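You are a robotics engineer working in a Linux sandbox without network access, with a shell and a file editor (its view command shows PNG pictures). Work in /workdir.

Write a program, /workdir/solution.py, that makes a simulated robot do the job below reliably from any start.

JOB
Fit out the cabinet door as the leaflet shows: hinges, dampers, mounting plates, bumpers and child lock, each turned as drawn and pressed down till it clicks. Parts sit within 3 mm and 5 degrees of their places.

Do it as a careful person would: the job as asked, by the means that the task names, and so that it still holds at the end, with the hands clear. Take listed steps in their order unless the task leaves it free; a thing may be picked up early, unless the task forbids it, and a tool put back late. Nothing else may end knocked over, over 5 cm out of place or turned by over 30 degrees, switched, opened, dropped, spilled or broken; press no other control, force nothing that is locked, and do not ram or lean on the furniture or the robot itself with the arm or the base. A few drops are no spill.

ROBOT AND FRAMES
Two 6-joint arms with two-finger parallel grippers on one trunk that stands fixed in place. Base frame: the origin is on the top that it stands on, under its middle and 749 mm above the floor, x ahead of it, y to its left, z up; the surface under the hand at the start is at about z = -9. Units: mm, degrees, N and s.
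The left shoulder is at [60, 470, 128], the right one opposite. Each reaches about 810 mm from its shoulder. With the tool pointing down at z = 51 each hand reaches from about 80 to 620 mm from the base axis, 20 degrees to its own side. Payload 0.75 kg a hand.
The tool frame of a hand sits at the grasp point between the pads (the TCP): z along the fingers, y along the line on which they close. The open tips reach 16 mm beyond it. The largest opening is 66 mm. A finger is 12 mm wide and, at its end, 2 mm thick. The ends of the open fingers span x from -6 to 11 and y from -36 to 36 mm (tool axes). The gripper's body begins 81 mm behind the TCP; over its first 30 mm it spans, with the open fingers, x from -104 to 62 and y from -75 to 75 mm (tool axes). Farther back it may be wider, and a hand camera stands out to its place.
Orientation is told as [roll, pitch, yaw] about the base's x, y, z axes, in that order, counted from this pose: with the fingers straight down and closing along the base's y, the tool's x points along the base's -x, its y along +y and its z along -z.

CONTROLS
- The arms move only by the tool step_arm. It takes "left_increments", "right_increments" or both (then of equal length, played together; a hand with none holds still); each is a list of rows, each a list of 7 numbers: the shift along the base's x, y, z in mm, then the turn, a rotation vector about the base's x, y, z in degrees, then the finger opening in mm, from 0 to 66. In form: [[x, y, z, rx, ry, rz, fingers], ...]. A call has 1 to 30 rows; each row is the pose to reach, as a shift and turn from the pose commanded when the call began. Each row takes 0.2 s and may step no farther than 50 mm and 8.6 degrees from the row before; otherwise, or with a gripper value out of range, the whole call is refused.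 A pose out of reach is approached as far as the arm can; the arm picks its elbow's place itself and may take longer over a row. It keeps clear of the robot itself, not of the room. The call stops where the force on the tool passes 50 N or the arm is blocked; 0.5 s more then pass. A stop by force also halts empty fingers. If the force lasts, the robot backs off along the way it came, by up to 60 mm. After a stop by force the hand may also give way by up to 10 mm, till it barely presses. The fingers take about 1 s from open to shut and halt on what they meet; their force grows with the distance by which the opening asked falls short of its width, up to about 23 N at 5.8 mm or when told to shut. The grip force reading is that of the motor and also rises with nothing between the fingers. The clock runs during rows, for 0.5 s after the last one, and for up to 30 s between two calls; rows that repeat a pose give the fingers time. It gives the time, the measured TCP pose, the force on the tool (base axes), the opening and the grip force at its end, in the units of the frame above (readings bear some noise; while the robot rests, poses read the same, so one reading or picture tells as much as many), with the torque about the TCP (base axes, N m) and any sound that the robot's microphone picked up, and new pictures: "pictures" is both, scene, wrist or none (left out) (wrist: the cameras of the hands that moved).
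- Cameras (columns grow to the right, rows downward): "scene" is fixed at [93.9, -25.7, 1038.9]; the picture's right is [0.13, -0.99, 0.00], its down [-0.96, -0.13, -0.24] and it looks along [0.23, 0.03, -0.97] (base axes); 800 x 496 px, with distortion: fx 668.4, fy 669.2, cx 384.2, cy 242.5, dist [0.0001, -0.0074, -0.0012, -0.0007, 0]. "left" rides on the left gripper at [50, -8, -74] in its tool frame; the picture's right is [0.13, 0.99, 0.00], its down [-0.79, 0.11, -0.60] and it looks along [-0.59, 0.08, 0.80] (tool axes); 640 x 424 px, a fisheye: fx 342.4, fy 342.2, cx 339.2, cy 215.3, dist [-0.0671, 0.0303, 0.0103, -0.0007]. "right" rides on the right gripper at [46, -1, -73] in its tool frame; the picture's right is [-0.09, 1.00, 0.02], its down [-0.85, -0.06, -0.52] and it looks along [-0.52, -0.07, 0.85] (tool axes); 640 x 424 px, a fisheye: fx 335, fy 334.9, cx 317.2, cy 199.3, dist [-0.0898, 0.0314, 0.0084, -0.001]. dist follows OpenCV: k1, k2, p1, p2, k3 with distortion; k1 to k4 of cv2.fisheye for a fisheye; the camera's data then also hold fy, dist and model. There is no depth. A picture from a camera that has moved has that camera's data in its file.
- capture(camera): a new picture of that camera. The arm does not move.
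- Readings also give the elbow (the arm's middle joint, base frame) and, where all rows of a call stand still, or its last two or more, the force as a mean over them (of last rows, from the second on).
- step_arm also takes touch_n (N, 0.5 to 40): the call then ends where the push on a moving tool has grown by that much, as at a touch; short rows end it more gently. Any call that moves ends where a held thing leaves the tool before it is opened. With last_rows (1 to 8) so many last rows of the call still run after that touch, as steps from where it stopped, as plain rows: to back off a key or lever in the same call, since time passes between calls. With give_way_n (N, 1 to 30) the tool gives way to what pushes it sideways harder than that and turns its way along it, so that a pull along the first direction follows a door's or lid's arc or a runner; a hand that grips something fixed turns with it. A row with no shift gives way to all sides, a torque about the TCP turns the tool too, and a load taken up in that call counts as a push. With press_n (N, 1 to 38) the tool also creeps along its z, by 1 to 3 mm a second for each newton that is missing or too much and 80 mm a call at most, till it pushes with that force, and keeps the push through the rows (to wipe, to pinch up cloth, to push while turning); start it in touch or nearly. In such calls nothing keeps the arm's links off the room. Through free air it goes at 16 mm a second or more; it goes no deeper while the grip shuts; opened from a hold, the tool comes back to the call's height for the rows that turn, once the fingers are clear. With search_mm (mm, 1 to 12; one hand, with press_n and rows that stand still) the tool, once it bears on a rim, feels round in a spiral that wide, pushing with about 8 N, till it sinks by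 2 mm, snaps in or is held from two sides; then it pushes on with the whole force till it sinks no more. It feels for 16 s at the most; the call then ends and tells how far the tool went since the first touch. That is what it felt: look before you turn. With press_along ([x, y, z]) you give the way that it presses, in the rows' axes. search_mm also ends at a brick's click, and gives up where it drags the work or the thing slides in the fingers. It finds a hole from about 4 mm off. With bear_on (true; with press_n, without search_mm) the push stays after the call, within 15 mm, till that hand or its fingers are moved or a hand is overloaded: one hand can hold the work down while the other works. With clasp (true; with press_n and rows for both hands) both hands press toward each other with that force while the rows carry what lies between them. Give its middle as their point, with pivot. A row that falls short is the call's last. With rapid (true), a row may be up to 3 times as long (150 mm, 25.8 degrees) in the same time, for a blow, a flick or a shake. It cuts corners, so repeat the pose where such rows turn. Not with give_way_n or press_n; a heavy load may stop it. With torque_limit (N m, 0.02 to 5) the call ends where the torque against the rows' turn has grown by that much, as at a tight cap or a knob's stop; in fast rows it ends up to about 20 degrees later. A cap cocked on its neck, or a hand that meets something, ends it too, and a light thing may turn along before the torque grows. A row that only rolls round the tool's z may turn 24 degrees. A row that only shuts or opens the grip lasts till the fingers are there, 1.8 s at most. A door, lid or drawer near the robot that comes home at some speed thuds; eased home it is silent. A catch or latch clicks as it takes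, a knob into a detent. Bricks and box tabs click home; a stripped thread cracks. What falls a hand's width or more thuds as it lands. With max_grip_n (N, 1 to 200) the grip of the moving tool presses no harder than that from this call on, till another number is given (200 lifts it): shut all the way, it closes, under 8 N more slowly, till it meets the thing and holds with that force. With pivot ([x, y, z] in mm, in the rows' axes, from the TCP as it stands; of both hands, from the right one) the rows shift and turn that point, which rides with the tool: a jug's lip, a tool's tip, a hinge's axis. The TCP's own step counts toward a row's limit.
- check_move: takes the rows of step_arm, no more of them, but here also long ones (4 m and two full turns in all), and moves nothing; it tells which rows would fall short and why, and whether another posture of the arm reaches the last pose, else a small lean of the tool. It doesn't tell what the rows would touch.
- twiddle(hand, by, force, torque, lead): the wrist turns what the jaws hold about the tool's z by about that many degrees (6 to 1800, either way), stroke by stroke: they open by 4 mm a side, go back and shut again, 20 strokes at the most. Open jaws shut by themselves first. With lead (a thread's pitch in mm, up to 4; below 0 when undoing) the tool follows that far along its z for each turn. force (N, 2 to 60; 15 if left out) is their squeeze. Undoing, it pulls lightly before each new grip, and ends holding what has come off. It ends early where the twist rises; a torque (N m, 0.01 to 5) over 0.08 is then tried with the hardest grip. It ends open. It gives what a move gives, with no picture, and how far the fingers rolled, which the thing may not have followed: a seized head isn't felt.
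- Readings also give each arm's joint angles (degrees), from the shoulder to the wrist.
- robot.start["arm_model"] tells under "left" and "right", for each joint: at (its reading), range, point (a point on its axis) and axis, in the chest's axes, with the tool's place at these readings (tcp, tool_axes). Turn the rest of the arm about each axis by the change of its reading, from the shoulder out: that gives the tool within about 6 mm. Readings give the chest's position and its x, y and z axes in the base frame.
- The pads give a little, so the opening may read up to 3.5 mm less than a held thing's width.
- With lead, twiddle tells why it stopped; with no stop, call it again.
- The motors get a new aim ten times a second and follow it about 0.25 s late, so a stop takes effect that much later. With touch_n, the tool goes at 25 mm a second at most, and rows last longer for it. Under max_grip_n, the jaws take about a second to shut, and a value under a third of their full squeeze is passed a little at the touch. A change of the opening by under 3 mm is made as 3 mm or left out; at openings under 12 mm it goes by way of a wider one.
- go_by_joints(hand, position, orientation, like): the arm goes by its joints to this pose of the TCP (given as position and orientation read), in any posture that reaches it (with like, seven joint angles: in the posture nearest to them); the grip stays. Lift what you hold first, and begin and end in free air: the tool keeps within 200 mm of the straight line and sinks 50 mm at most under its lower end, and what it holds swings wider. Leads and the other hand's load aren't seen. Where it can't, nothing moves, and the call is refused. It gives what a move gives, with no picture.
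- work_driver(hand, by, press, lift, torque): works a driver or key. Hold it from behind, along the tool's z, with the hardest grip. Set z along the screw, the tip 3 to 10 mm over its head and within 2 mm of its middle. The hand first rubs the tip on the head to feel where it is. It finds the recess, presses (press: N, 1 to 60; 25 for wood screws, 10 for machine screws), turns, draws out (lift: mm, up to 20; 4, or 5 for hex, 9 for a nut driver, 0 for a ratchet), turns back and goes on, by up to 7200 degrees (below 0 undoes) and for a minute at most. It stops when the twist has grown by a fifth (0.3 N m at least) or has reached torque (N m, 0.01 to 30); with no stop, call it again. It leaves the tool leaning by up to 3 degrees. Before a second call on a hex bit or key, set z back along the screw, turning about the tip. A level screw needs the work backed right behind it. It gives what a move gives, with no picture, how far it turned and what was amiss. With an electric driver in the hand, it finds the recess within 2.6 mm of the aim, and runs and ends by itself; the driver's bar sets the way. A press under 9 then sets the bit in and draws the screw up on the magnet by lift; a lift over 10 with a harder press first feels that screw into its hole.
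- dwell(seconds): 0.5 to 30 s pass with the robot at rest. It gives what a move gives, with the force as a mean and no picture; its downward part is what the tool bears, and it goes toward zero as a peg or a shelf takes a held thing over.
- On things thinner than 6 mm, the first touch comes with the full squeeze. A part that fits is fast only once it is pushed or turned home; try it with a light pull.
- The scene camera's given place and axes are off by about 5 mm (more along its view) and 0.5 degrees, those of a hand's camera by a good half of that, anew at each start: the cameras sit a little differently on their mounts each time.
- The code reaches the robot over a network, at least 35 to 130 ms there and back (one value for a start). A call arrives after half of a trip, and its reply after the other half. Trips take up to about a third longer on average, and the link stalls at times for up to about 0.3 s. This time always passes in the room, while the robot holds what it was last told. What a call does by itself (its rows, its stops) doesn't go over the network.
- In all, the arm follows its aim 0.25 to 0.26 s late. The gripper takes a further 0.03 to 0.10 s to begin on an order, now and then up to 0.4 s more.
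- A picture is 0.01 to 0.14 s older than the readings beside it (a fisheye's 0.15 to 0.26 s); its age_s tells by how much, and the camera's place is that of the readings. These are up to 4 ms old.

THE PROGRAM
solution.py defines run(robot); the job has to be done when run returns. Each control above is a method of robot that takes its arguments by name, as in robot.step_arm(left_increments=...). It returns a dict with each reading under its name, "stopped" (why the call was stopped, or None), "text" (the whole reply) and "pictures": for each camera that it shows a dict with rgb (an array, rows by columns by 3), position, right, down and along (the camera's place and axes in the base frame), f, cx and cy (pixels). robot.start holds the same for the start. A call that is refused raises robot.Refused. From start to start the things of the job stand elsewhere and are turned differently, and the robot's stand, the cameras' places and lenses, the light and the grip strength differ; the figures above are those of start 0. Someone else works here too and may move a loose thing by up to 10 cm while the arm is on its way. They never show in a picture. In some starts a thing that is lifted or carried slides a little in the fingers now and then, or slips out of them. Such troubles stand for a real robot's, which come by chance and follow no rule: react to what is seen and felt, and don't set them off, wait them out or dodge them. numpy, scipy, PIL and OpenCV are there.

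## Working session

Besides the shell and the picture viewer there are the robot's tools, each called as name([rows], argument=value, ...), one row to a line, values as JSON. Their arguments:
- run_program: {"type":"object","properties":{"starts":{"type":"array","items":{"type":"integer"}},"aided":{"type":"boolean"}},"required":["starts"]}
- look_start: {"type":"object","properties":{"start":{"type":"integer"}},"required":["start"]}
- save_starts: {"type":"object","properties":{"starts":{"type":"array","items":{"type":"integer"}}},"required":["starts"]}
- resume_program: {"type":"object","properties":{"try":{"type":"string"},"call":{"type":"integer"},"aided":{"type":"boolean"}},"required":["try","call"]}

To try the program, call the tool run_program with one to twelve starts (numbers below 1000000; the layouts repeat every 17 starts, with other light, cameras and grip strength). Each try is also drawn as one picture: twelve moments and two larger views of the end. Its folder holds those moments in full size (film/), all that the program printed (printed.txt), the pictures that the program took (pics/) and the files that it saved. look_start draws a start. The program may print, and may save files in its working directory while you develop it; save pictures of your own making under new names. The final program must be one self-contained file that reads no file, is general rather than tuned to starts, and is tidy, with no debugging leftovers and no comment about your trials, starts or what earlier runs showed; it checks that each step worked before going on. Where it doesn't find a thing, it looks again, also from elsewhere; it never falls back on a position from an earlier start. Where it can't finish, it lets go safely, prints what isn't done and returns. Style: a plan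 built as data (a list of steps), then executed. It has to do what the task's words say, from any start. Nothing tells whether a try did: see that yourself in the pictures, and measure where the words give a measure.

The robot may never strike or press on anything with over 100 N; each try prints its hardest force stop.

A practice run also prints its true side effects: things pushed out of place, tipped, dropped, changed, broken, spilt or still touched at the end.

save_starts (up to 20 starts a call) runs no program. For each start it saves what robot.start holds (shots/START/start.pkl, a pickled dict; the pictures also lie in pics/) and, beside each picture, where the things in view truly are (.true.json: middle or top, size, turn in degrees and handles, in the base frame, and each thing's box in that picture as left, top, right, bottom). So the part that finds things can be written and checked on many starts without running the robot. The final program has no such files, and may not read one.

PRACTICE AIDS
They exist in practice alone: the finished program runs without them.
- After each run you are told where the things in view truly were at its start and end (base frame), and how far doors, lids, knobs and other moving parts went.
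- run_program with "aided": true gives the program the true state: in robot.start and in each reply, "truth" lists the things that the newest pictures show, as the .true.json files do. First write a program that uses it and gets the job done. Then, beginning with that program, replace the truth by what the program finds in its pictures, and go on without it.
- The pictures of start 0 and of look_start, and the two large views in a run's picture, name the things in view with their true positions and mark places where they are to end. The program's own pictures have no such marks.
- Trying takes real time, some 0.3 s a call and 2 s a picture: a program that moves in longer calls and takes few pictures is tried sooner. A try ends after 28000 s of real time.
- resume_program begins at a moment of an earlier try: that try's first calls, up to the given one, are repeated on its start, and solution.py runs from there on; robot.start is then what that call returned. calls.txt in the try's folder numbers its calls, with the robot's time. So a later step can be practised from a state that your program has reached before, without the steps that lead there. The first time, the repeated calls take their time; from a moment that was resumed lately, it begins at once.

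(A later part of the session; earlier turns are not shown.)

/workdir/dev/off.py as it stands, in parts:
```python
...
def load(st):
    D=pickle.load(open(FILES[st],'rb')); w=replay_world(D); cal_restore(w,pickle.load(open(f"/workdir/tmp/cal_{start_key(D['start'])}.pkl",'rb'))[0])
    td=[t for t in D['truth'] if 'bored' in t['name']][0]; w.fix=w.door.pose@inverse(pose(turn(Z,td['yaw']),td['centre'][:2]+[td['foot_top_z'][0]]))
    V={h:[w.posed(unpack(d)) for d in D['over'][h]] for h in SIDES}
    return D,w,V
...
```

```bash
cd /workdir/dev; cat > r8.py <<'E'
import re,glob,pickle,numpy as np,sys
R=[]
for f in sorted(glob.glob('/workdir/runs/%s/log.txt'%sys.argv[1])):
    ks={int(k.split('/k')[-1][:4]):k for k in glob.glob(f.replace('log.txt','k*_load.pkl'))}
    cur=None
    for l in open(f):
        if '=====' in l: kind=l.split('=====')[1].split('{')[0].split()[-1]
        if '  gauge' in l:
            n=int(l.split()[1]); k=max([k for k in ks if k<n]); 
            cur=dict(f=f[14:26],n=n,kind=kind,q=pickle.load(open(ks[k],'rb'))['views'][0]['joints'],e=[],ok=n-k<16); R.append(cur)
        m=re.search(r'tap \[(.*?)\] \[(.*?)\]',l)
        if m: cur['e'].append(np.linalg.norm(np.array(m[1].split(),float)-np.array(m[2].split(),float)[:2])); cur['at']=np.linalg.norm(np.array(m[2].split(),float)[:2])
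R=[r for r in R if r['ok'] and r['e']]
for lo,hi in ((0,40),(40,50),(50,60),(60,70),(70,85),(85,100),(100,180)):
    S=[r for r in R if lo<=r['q'][2]<hi]
    if S: print(lo,hi,len(S),'first err %.2f all %.2f taps %.1f at %.2f'%(np.mean([r['e'][0] for r in S]),np.mean(sum([r['e'] for r in S],[])),np.mean([len(r['e']) for r in S]),np.mean([r['at'] for r in S])),'plates',[(len(r['e'])) for r in S if r['kind']=='plate'])
for k in ('hinge','damper','plate','bumper','lock'): print(k,np.bincount([len(r['e']) for r in R if r['kind']==k]))
for r in R:
    if r['kind']=='plate' and r['f'][-3:] in ('156','158','154','133'): print(r['f'],r['n'],r['q'].round())
E
python3 r8.py '02[13]_*'
```

```text
0 40 4 first err 0.78 all 0.88 taps 3.0 at 0.72 plates [3]
40 50 11 first err 0.69 all 1.12 taps 2.5 at 0.84 plates [1, 1, 1, 7, 2, 3]
50 60 24 first err 0.73 all 0.79 taps 1.8 at 0.70 plates [1, 1, 1, 1, 1, 1, 2, 12]
60 70 18 first err 1.01 all 1.00 taps 1.7 at 0.85 plates [1, 1, 3, 1, 1, 1, 1, 2]
70 85 28 first err 0.62 all 0.76 taps 1.7 at 0.52 plates [1, 1, 1, 1]
85 100 15 first err 1.05 all 0.94 taps 1.9 at 0.67 plates [1, 1, 1, 5, 1]
100 180 13 first err 1.09 all 1.01 taps 1.9 at 0.81 plates [3, 7]
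hinge [ 0 23  3  1  0  0  0  0  1]
damper [ 0 16  7  4  1  1]
plate [ 0 23  3  4  0  1  0  2  0  0  0  0  1]
bumper [0 4 2 2 1]
lock [0 6 3 2 1 0 0 0 0 0 1]
021_start133 689 [  72.   -5.  110.  -16.   71. -117.]
021_start133 933 [ 56.   2. 101.   8.  81.  42.]
021_start133 1064 [ 56.  44.  50.  25.  43. 140.]
021_start154 658 [  53.   29.   64.   -8.   81. -119.]
021_start154 874 [ 49.  39.  56.  36.  57. 121.]
021_start154 968 [  77.   38.   48.   -9.   88. -109.]
023_start156 771 [ 71.  41.  47.  12.  63. 162.]
023_start156 886 [ 70.  27.  75. -17. 117. -26.]
023_start156 978 [  45.   18.   80.   -8.   76. -137.]
023_start158 686 [ 29.  33.  55.  21.  84. 118.]
023_start158 785 [ 35.  37.  52.  23.  73. 122.]
023_start158 884 [ 34.  39.  48.  28.  76. 122.]
023_start158 1038 [  55.   31.   67.  -38.   60. -114.]
```

```bash
cd /workdir; sed -n 284,290p runs/023_start159/calls.txt; sed -n 372,376p runs/023_start159/calls.txt; ls runs/023_start159/pics | wc -l; ls runs/023_start159/pics | sed -n '1,4p;150,170p'; head -288 runs/023_start159/calls.txt | grep -c capture; for s in 153 156 157 158 159; do awk '{print $4}' runs/023_start$s/calls.txt | uniq -c | grep dwell | sort | uniq -c | tr '\n' ';'; echo; done
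```

```text
284 437.8 s dwell
285 437.8 s capture
286 441.8 s step_arm
287 442.8 s dwell
288 442.9 s capture
289 448.6 s step_arm
290 450.9 s step_arm
372 546.2 s capture
373 551.2 s step_arm
374 552.2 s dwell
375 552.2 s capture
376 554.4 s step_arm
506
000_left.json
000_left.png
000_right.json
000_right.png
1276_right.png
1279_right.json
1279_right.png
1282_right.json
1282_right.png
1293_right.json
1293_right.png
1296_right.json
1296_right.png
1299_right.json
1299_right.png
129_left.json
129_left.png
1333_right.json
1333_right.png
1336_right.json
1336_right.png
1339_right.json
1339_right.png
133_left.json
133_left.png
73
    301       1 dwell;     84       2 dwell;
    220       1 dwell;     75       2 dwell;
    155       1 dwell;     40       2 dwell;
    216       1 dwell;     59       2 dwell;
    200       1 dwell;     50       2 dwell;
```

```bash
cd /workdir/runs/023_start159/pics; cat 288_right.json; echo; cat 375_right.json; echo; cat 285_right.json; python3 -c "
import cv2,numpy as np
cv2.imwrite('/workdir/tmp/m.png',np.hstack([cv2.imread(f+'_right.png') for f in ('288','375')]))"; grep " 375 load" ../log.txt
```

```text
 552  375 load 0.66/31 [-0.   0.3 -0.1  0.6  0.2 -0. ] gap 17.6 {d 0.62/31 4.9 l 0.78/20 4.3 r 0.76/15 3.8 still 0.64/28}cat: 288_right.json: No such file or directory
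cat: 375_right.json: No such file or directory
cat: 285_right.json: No such file or directory
[ WARN:0@0.007] global loadsave.cpp:275 findDecoder imread_('288_right.png'): can't open/read file: check file path/integrity
[ WARN:0@0.007] global loadsave.cpp:275 findDecoder imread_('375_right.png'): can't open/read file: check file path/integrity
Traceback (most recent call last):
  File "<string>", line 3, in <module>
    cv2.imwrite('/workdir/tmp/m.png',np.hstack([cv2.imread(f+'_right.png') for f in ('288','375')]))
    ~~~~~~~~~~~^^^^^^^^^^^^^^^^^^^^^^^^^^^^^^^^^^^^^^^^^^^^^^^^^^^^^^^^^^^^^^^^^^^^^^^^^^^^^^^^^^^^^
cv2.error: OpenCV(4.12.0) :-1: error: (-5:Bad argument) in function 'imwrite'
> Overload resolution failed:
>  - img data type = object is not supported
>  - Expected Ptr<cv::UMat> for argument 'img'
```

View /workdir/tmp/m.png

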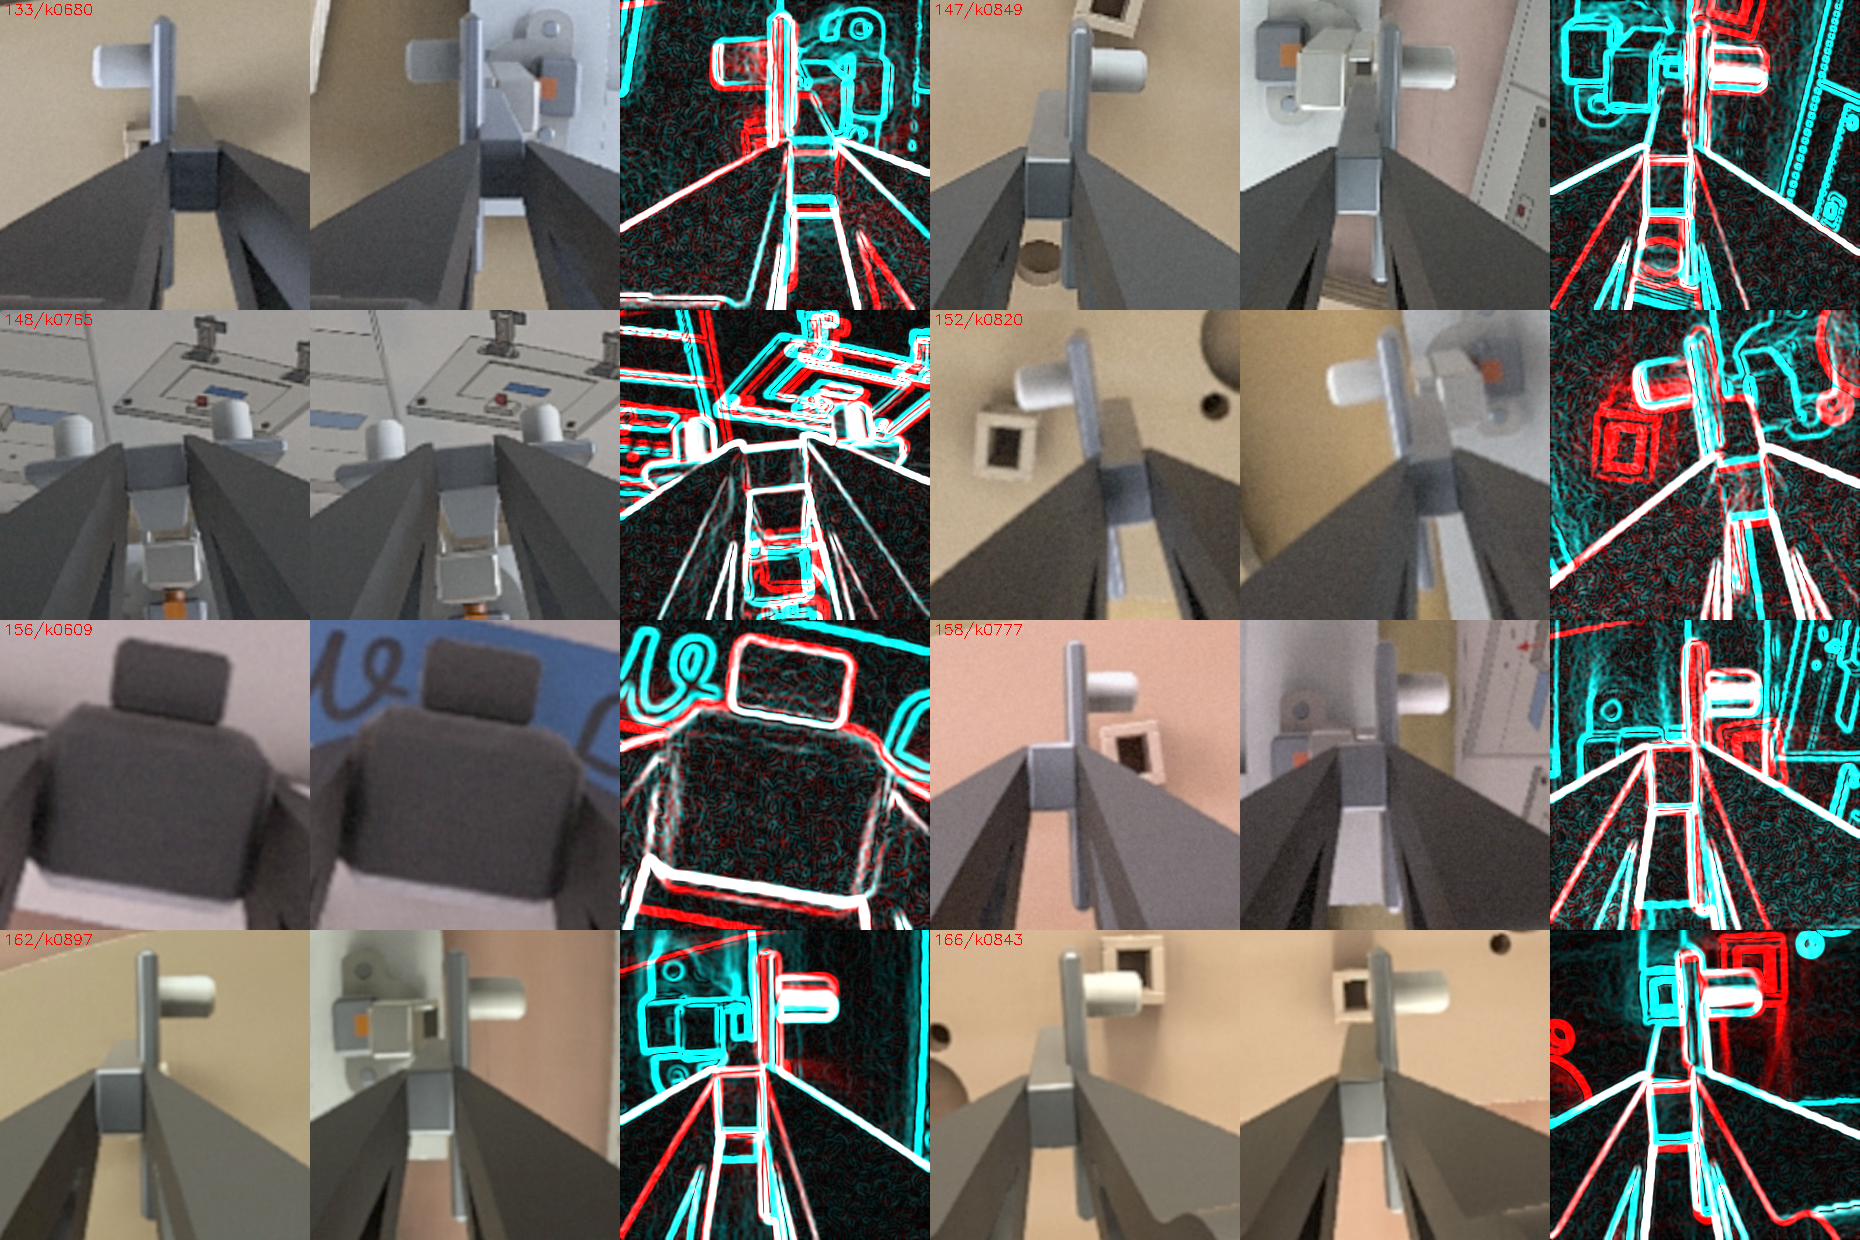

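```bash
cd /workdir && wc -l src/* && cat build.sh
```

```text
    87 src/10_geometry.py
   175 src/20_solids.py
   148 src/30_models.py
   159 src/40_vision.py
   161 src/50_kinematics.py
   153 src/60_arm.py
   207 src/70_world.py
   126 src/72_calibrate.py
   115 src/74_survey.py
   261 src/76_parts.py
   306 src/80_planner.py
   227 src/84_handling.py
   176 src/90_job.py
  2301 total
#!/bin/bash
# build.sh        -> final (lines ending in #D stripped);  build.sh dev -> with debug lines
cd /workdir
if [ -n "$1" ]; then cat src/*.py exp/debug.py > solution.py; else cat src/*.py | grep -v '#D$' > solution.py; fi
python3 -c "exec(open('/workdir/solution.py').read())" && wc -l solution.py
```

```bash
cd /workdir && cat src/84_handling.py
```

```text
# ---------------------------------------------------------------- taking, setting down and pressing parts

def check_grip(arm):
    if arm.gap < max(arm.grasp.width * (0.5 if arm.grasp.rough else 0.9) - 2.5, 1.5):
        kind, arm.load = arm.load.kind, None
        raise Trouble(f"the {kind} has slipped out of the {arm.side} hand")


def fit_load(arm, view):
    """The load's fit as it was held, turned or shifted across the line of sight, or else slid down."""
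    shape, T = arm.load.shape, view.tool @ arm.load.pose
    sight = unit(TIP - apply(inverse(view.tool), view.eye))
    across, down = unit(np.cross(Y, sight)), unit(view.tool[2, 1] * view.tool[:3, 1] - Z)
    pinch = inverse(arm.load.pose) @ pose(np.c_[across, np.cross(sight, across), sight], TIP)
    play, turns = (1, 8) if arm.grasp.rough else (0.5, (0.7, 5, 1))
    fits = [fit_shape(shape, T, [view], stiffness(0.03, 0.1, pinch), (2,))]
    for degrees, mm in itertools.product((0, -10, 10), (0, -3.5, 3.5)):
        guess = T @ pinch @ pose(turn(Y, degrees), mm * X) @ inverse(pinch)
        fits.append(fit_shape(shape, guess, [view], stiffness((3, play, 0.1), turns, pinch), (8, 5, 3, 2)))
    if fits[0].score < max(0.5, 0.8 * max(fit.score for fit in fits)):
        slack = stiffness((3, play, 3), np.maximum(turns, 2.5), pinch)
        for drop, mm in itertools.product(np.arange(0, 0.7 * shape.radius, 4), (0, -3.5, 3.5)):
            guess = shifted(T, drop * down + mm * view.tool[:3, :3] @ across)
            fits.append(fit_shape(shape, guess, [view], slack, (12, 8, 5, 3, 2)))
    note("still %.2f/%d" % (fits[0].score, fits[0].merit))  #D
    return max(fits, key=lambda fit: fit.merit + 2 * (fit is fits[0]) - sum(apart(fit.pose @ pinch, T @ pinch)) / 3)


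def check_load(world, arm, view):
    """Checks that the load is still there and, if it shows well enough, how it sits between the fingers."""
    check_grip(arm)
    load, bare = arm.load, view.varied(screens=view.screens[:1])
    view = bare.varied(screens=bare.screens + [(part.shape, part.pose, 1.5) for part in world.parts])
    whole, shown = (Trace(load.shape, view.tool @ load.pose, each, 0).weights.sum() for each in (bare, view))
    if shown < max(23, 0.85 * whole):
        say("load hidden", round(shown), round(whole))  #D
        return
    fit, tip = fit_load(arm, view), pose(None, TIP)
    slip = apart(inverse(fit.pose) @ view.tool @ tip, inverse(load.pose) @ tip)
    say("load", "%.2f/%d" % (fit.score, fit.merit), degs(offset_of(inverse(fit.pose) @ view.tool @ tip, inverse(load.pose) @ tip)) if sum(slip) > .3 else "", "gap", arm.gap)  #D
    keep("load", [view], world, kind=load.kind, pose=fit.pose, before=view.tool @ load.pose)  #D
    if fit.merit > 0:
        load.pose = inverse(view.tool) @ fit.pose
        if np.greater(slip, (4, 6)).any():
            raise Trouble(f"the {load.kind} has slid in the fingers")
    elif not arm.grasp.rough and fit.evidence < 0:
        arm.grasp.rough = True
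        raise Trouble(f"the {load.kind} sits askew in the fingers")


def approach(world, arm, aim):
    """Brings the tool to the pose that aim() gives, checking from above and from there that all is as it was."""
    for height in (world.CRUISE, 0):
        q = world.aloft(arm, arm.solve(aim()), height)
        if not height or arm.pose_at(q)[2, 3] > aim()[2, 3] + 15:
            world.travel(arm, q)
            view = world.look(arm)
            watch(world, [view])
            if arm.load:
                check_load(world, arm, view)
    return view


def withdraw(arm, opening):
    arm.grip(opening)
    arm.slide(backed(arm.tool, RETREAT), 8)


def pick(world, hold, part):
    """Takes a part and lifts it clear."""
    arm, grasp = hold.arm, replace(hold.grasp, pose=inverse(part.pose) @ hold.tool)
    arm.opening = hold.opening
    view = approach(world, arm, lambda: backed(part.pose @ grasp.pose, RETREAT))
    upright = pose(part.pose[:3, :3].T, part.shape.centre)
    fit = fit_shape(part.shape, part.pose, [world.screened(view, part)], stiffness((0.5, 0.5, 0.05), (0.3, 0.3, 1), upright), (5, 3, 2))
    say("pick", "%.2f/%d" % (fit.score, fit.merit), degs(offset_of(fit.pose @ upright, part.pose @ upright)))  #D
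    keep("pick", [view], world, kind=part.kind, pose=fit.pose)  #D
    if fit.merit < -4:
        raise Trouble(f"the {part.kind} has been moved")
    if fit.merit > 3:
        part.pose = fit.pose
    arm.creep(backed(part.pose @ grasp.pose, distance) for distance in (26, 21, 16, 11, 7, 3.5, 0))
    say("  at", degs(offset_of(arm.tool @ pose(None, TIP), part.pose @ grasp.pose @ pose(None, TIP))), arm.force)  #D
    arm.grip(0)
    say("  shut", degs(offset_of(arm.tool @ pose(None, TIP), part.pose @ grasp.pose @ pose(None, TIP))), arm.force, "gap %.1f/%.1f" % (arm.gap, grasp.width))  #D
    if arm.gap < 1.5:
        world.searched.append(part.centre)
        if world.searches(part.centre) > 1:
            world.parts.remove(part)
        withdraw(arm, hold.opening)
        raise Trouble(f"the fingers missed the {part.kind}")
    world.parts.remove(part)
    miss = offset_of(arm.tool, part.pose @ grasp.pose) * [1, 0, 1, 0, 1, 0]
    arm.load = Thing(part.kind, part.shape, inverse(nudged(grasp.pose, miss)))
    arm.grasp = replace(grasp, width=arm.gap + 1, rough=grasp.rough or not -4 < arm.gap - grasp.width < 2)
    arm.slide(shifted(arm.tool, 35 * Z), 5)


def load_offset(arm, goal):
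    return (arm.tool @ arm.load.pose - goal)[:3, 3]


def over(arm, goal, height):
    """The tool's pose with the load that high over a goal."""
    return shifted(goal, height * Z) @ inverse(arm.load.pose)


def beside(arm, goal):
    """The load's pose next to a goal in a hole."""
    return goal @ pose(None, HANDLING[arm.load.kind].aside)


def touch_down(arm, goal, heights):
    """Lowers the load through these heights over a goal till something bears it; returns the height that it has then."""
    for height in heights:
        arm.push(over(arm, goal, height))
        if load_offset(arm, goal)[2] > height + 2.8:
            break
    return load_offset(arm, goal)[2]


def gauge(world, arm, mouth, depth):
    """Touches the load down beside its hole, which tells how far along the line of sight it sits."""
    rim = beside(arm, mouth)
    arm.creep(over(arm, rim, height) for height in (14, 10, 7, 4))
    height, touch = touch_down(arm, rim, np.arange(1.5, -10, -2)), arm.tool
    sight = unit(mouth[:3, 3] - depth * Z - apply(touch, world.calibration.mount(arm.side)[:3, 3]))
    say("  gauge", load_offset(arm, rim), "sight %.2f" % sight[2], arm.force)  #D
    arm.slide(shifted(touch, 10 * Z))
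    if abs(height) > 2:
        check_load(world, arm, world.look(arm))
        height = (touch @ arm.load.pose - rim)[2, 3]
    if abs(height) > 7:
        arm.grasp.rough = True
        raise Trouble(f"the {arm.load.kind} does not meet the rim of its hole")
    arm.load.pose = shifted(arm.load.pose, -height * (sight / min(sight[2], -0.5) * LEVEL + Z) @ touch[:3, :3])
    arm.slide(over(arm, mouth, 10), 3)


def drive(arm, goal, depth):
    """Pushes the load, which has entered its hole, as far as it goes gently; returns whether that is far enough.

    It bears slightly towards -y, because a plate's channel is open on the other side."""
    force, clicks, offset, relief = 2, arm.clicks, load_offset(arm, goal), np.zeros(3)
    while force < (11 if offset[2] < depth - 3 else 7) and arm.clicks == clicks and offset[2] > 2.2:
        height = max(offset[2] - depth / 6, 0)
        bearing = -0.025 * (depth - height) * goal[:3, 1]
        arm.push(over(arm, shifted(goal, bearing + relief), height), force, arm.load.pose[:3, 3])
        before, offset = offset, load_offset(arm, goal) - bearing
        force += 4 * (before[2] - offset[2] < 1)
        if np.linalg.norm(offset[:2]) > 1:
            relief = np.clip(relief - 0.5 * offset * LEVEL, -2.5, 2.5)
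        note("%d:%.1f(%.1f,%.1f)" % (force, offset[2], *(offset @ goal[:3, :2])))  #D
    return arm.clicks > clicks or -2.5 < offset[2] < 2.5 + depth / 4 and np.linalg.norm(offset[:2]) < 3


def insert(world, arm, goal, depth):
    """Taps the load down wherever its hole is likeliest to be, until it goes in."""
    mouth = shifted(goal, depth * Z)
    gauge(world, arm, mouth, depth)
    offsets = np.array([(x, y, 0) for x in np.arange(-4, 4.1, 0.25) for y in np.arange(-4, 4.1, 0.25)])
    odds = (1 + (offsets ** 2).sum(1) / 2) ** -2.5

    def catch(offset):
        return 0.9 * np.exp(-(np.linalg.norm((offsets - offset)[:, :2], axis=1) / 0.85) ** 4)

    for _ in range(12):
        offset = max(offsets, key=lambda offset: odds @ catch(offset))
        aim = shifted(mouth, offset)
        arm.creep(over(arm, aim, height) for height in (7.5, 5, 3, 1.2))
        height = touch_down(arm, aim, (-1.5, -4.5))
        odds *= 1 - catch(load_offset(arm, mouth))
        say("  tap", offset[:2], load_offset(arm, mouth), degs(offset_of(arm.tool @ arm.load.pose, mouth))[3:], arm.force)  #D
        sunk = height < -1.2
        if sunk and drive(arm, shifted(goal, (offset + load_offset(arm, goal) * LEVEL) / 2), depth):
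            return
        arm.slide(shifted(arm.tool, (10 + 6 * sunk - load_offset(arm, mouth)[2]) * Z), 6)
        check_grip(arm)
        if sunk:
            check_load(world, arm, world.look(arm))
    raise Trouble(f"the {arm.load.kind} does not go in")


def set_down(world, hold):
    """Puts the load in its place and lets go of it."""
    arm, place, clicks = hold.arm, hold.place, hold.arm.clicks
    goal = place.tracker()
    approach(world, arm, lambda: over(arm, beside(arm, goal()) if place.depth else goal(), place.depth + 18))
    if place.depth:
        insert(world, arm, goal(), place.depth)
    else:
        arm.creep(over(arm, goal(), height) for height in (13, 9, 5))
        touch_down(arm, goal(), np.arange(2, -40, -2))
    say("  down", load_offset(arm, goal()), arm.force, "clicks", arm.clicks - clicks)  #D
    arm.push(arm.tool)
    home = place.final and arm.clicks > clicks
    world.parts.append(Thing(arm.load.kind, arm.load.shape, goal() if home else arm.tool @ arm.load.pose, home))
    arm.load = None
    withdraw(arm, hold.opening)


def press(world, hold, part):
    """Presses a part down with the shut fingertips, ever harder, till it clicks or proves to be home already."""
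    arm, seat, clicks = hold.arm, hold.place.tracker(), hold.arm.clicks
    arm.opening = 0.0
    approach(world, arm, lambda: shifted(seat(), 25 * Z) @ hold.grasp.pose)
    home, proud = seat() @ hold.grasp.pose, np.clip(part.pose[2, 3] - seat()[2, 3], 1, None)
    arm.creep(shifted(home, (proud + height) * Z) for height in (15, 11, 7, 4, 1.5))
    part.presses += 1
    landing, relief = arm.tool[:3, 3], np.zeros(3)
    for force in range(2, 64, 4):
        arm.push(shifted(home, relief + proud * Z), force)
        proud = min(proud, arm.tool[2, 3] - home[2, 3])
        landing = arm.tool[:3, 3] if force < 8 else landing
        relief += np.clip(landing - arm.tool[:3, 3], -1.5, 1.5) * LEVEL
        note("%d:%.1f" % (force, arm.tool[2, 3] - home[2, 3]) + "(%.1f,%.1f)" % tuple((arm.tool[:3, 3] - landing)[:2]) * int(force > 20))  #D
        if arm.clicks > clicks or proud < -3 or np.linalg.norm(arm.force) > 42:
            break
    say("press", arm.side, "tilt %d" % angle(home[:3, 2], -Z), (arm.tool - home)[:3, 3], arm.force, "clicks", arm.clicks - clicks)  #D
    arm.push(shifted(home, max(proud, 0) * Z))
    if arm.clicks > clicks or part.presses > 1 and -1.5 < proud < 0.3:
        part.pose, part.clicked = seat(), True
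    arm.slide(shifted(home, 25 * Z), 8)
    if not part.clicked:
        raise Trouble(f"the {part.kind} does not click")
```

```bash
cd /workdir && cat src/90_job.py
```

```text
# ---------------------------------------------------------------- the job

def seat_of(world, kind, index):
    T = world.door.pose @ pose(None, np.multiply(SEATS[kind][index], world.scale))
    return Place(T, 0, HANDLING[kind].depth * world.scale, world.door, True)


def sits(part, seat, height):
    """Whether a part stands in a seat, turned as it should be and at most that much too high."""
    offset = (part.pose - seat.pose)[:3, 3]
    degrees = angle(part.pose[:3, 2], Z) if part.kind == "bumper" else apart(part.pose, seat.pose)[1]
    return np.linalg.norm(offset[:2]) < 2.5 and -2.5 < offset[2] < height and degrees < 9


def choose_part(world, kind, index):
    """The part for a seat, such that the ways of all parts of its kind are short."""
    seats = [seat_of(world, kind, i).pose[:3, 3] for i in range(COUNTS[kind])]
    parts = [part for part in world.parts if part.kind == kind]

    def effort(order):
        ways = [np.linalg.norm(part.pose[:3, 3] - seat) for part, seat in zip(order, seats) if part]
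        return sum(way ** 2 - 1e6 * (way < 8) for way in ways)

    return min(itertools.permutations(parts + [None] * (len(seats) - len(parts))), key=effort)[index]


def obstacle(world, part, seat):
    """A loose part that lies too near a seat, if any."""
    cloud = placed(part.shape.cloud, seat.pose)
    return next((other for other in world.parts if other is not part and not other.clicked and other.gaps(cloud).min() < 6), None)


def get_bearings(world):
    """Calibrates both arms on the door, and finds the leaflet, the boards and the parts."""
    world.forget()
    for arm in world.arms[::-1]:
        world.park(arm)
    for arm in world.arms:
        arm.anchor()
    slanted = [view for arm in world.arms for view in calibrate(world, arm)]
    slanted = list(map(world.posed, slanted))
    verify_calibration(world, slanted)
    world.fixtures.append(find_leaflet(world, slanted))
    views = [view for arm in world.arms[::-1] for view in overflight(world, arm)]
    watch(world, views)
    find_boards(world, views)
    for view in views:
        resight(world, world.posed(view))
    say("bearings", "scale %.3f" % world.scale, world.door.centre.round(), len(world.slabs), len(world.calibration.sightings))  #D
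    keep("survey", views, world)  #D
    seek_parts(world, list(map(world.posed, views)))
    store(world)  #D


def has_bearings(world):
    return bool(world.surveys)


def attempt(world, action, hold, *details):
    """Acts with a hold; if that goes wrong, the hold counts as worse from then on."""
    world.failures.append(hold.tool)
    action(world, hold, *details)
    world.failures.pop()


def put_aside(world, arm):
    """Sets an arm's load down on a free spot."""
    arm.grasp.rough = True
    check_load(world, arm, world.look(arm))
    attempt(world, set_down, plan_release(world, arm, seat_of(world, arm.load.kind, -1)))


def fit_part(world, kind, index):
    """Does whatever is next to get a part into this seat."""
    if arm := next((arm for arm in world.arms if arm.load), None):
        if arm.load.kind != kind:
            return put_aside(world, arm)
        check_load(world, arm, world.look(arm))
        return attempt(world, set_down, plan_release(world, arm, seat_of(world, kind, index)))
    if not choose_part(world, kind, index):
        survey(world)
    if not (part := choose_part(world, kind, index)):
        raise Trouble(f"no {kind} is to be seen")
    if not (part := examine(world, part.centre, part)):
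        raise Trouble(f"the {kind} is not where it was")
    seat = seat_of(world, kind, index)
    if sits(part, seat, 0.7 * seat.depth) and part.presses < 3:
        return attempt(world, press, plan_press(world, part, seat), part)
    if (other := obstacle(world, part, seat)) and (other := examine(world, other.centre, other)):
        hold = plan_pick(world, other, seat_of(world, other.kind, -1))
        attempt(world, pick, hold, other)
        return put_aside(world, hold.arm)
    return attempt(world, pick, plan_pick(world, part, seat_of(world, kind, index)), part)


def is_fitted(world, kind, index):
    return any(part.kind == kind and part.clicked and sits(part, seat_of(world, kind, index), 1) for part in world.parts)


def clear_hands(world):
    for arm in world.arms:
        if arm.load:
            put_aside(world, arm)
    if world.working:
        world.park(world.working)


def hands_are_clear(world):
    return not world.working and not any(arm.load for arm in world.arms)


def recover(world):
    """Frees an arm that was stopped, and brings what is known of the things up to date."""
    for arm in world.arms:
        if arm.halted:
            arm.follow([arm.raised(arm.joints, height) for height in (15, 30, 45)], 10)
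            arm.anchor()
        for place, part in itertools.product(arm.pops, world.parts):
            if np.linalg.norm(part.centre - place) < 80:
                part.clicked, part.presses = False, int(part.clicked)
        arm.pops.clear()
    while has_bearings(world) and (world.stale or world.lacking() and world.surveys.count(world.lacking()) < 2):
        survey(world)


@dataclass(frozen=True)
class Step:
    """A step of the job: work does whatever is next for it, done tells whether it holds."""
    name: str
    work: Callable
    done: Callable
    details: tuple = ()


PLAN = [
    Step("find the door and its parts", get_bearings, has_bearings),
    Step("fit the first hinge", fit_part, is_fitted, ("hinge", 0)),
    Step("fit the second hinge", fit_part, is_fitted, ("hinge", 1)),
    Step("fit the first damper", fit_part, is_fitted, ("damper", 0)),
    Step("fit the second damper", fit_part, is_fitted, ("damper", 1)),
    Step("fit the first mounting plate", fit_part, is_fitted, ("plate", 0)),
    Step("fit the second mounting plate", fit_part, is_fitted, ("plate", 1)),
    Step("fit the first bumper", fit_part, is_fitted, ("bumper", 0)),
    Step("fit the second bumper", fit_part, is_fitted, ("bumper", 1)),
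    Step("fit the child lock", fit_part, is_fitted, ("lock", 0)),
]
FINISH = [Step("let go and take the hands clear", clear_hands, hands_are_clear)]
PATIENCE, SETBACK = 60, 3       # the tries that a step may use up, and how many more a trouble counts for


def execute(world, plan):
    """Works at the first step that does not hold, as long as there is one; returns those that had to be left."""
    tries = collections.Counter()
    while (left := [step for step in plan if not step.done(world, *step.details)]) and tries[left[0]] < PATIENCE:
        step = left[0]
        tries[step] or say("=====", step.name)  #D
        tries[step] += 1
        try:
            recover(world)
            step.work(world, *step.details)
        except (Trouble, world.robot.Refused, ValueError) as trouble:
            tries[step] += SETBACK
            print(f"{step.name}: {trouble}")
            troubled(trouble)  #D
    return left


def run(robot):
    robot = spy(robot)  #D
    world = World(robot)
    restore(world)  #D
    left = execute(world, PLAN) + execute(world, FINISH)
    say("END", len(left))  #D
    print("Not done: " + "; ".join(step.name for step in left) if left else "The door is fitted out.")
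```

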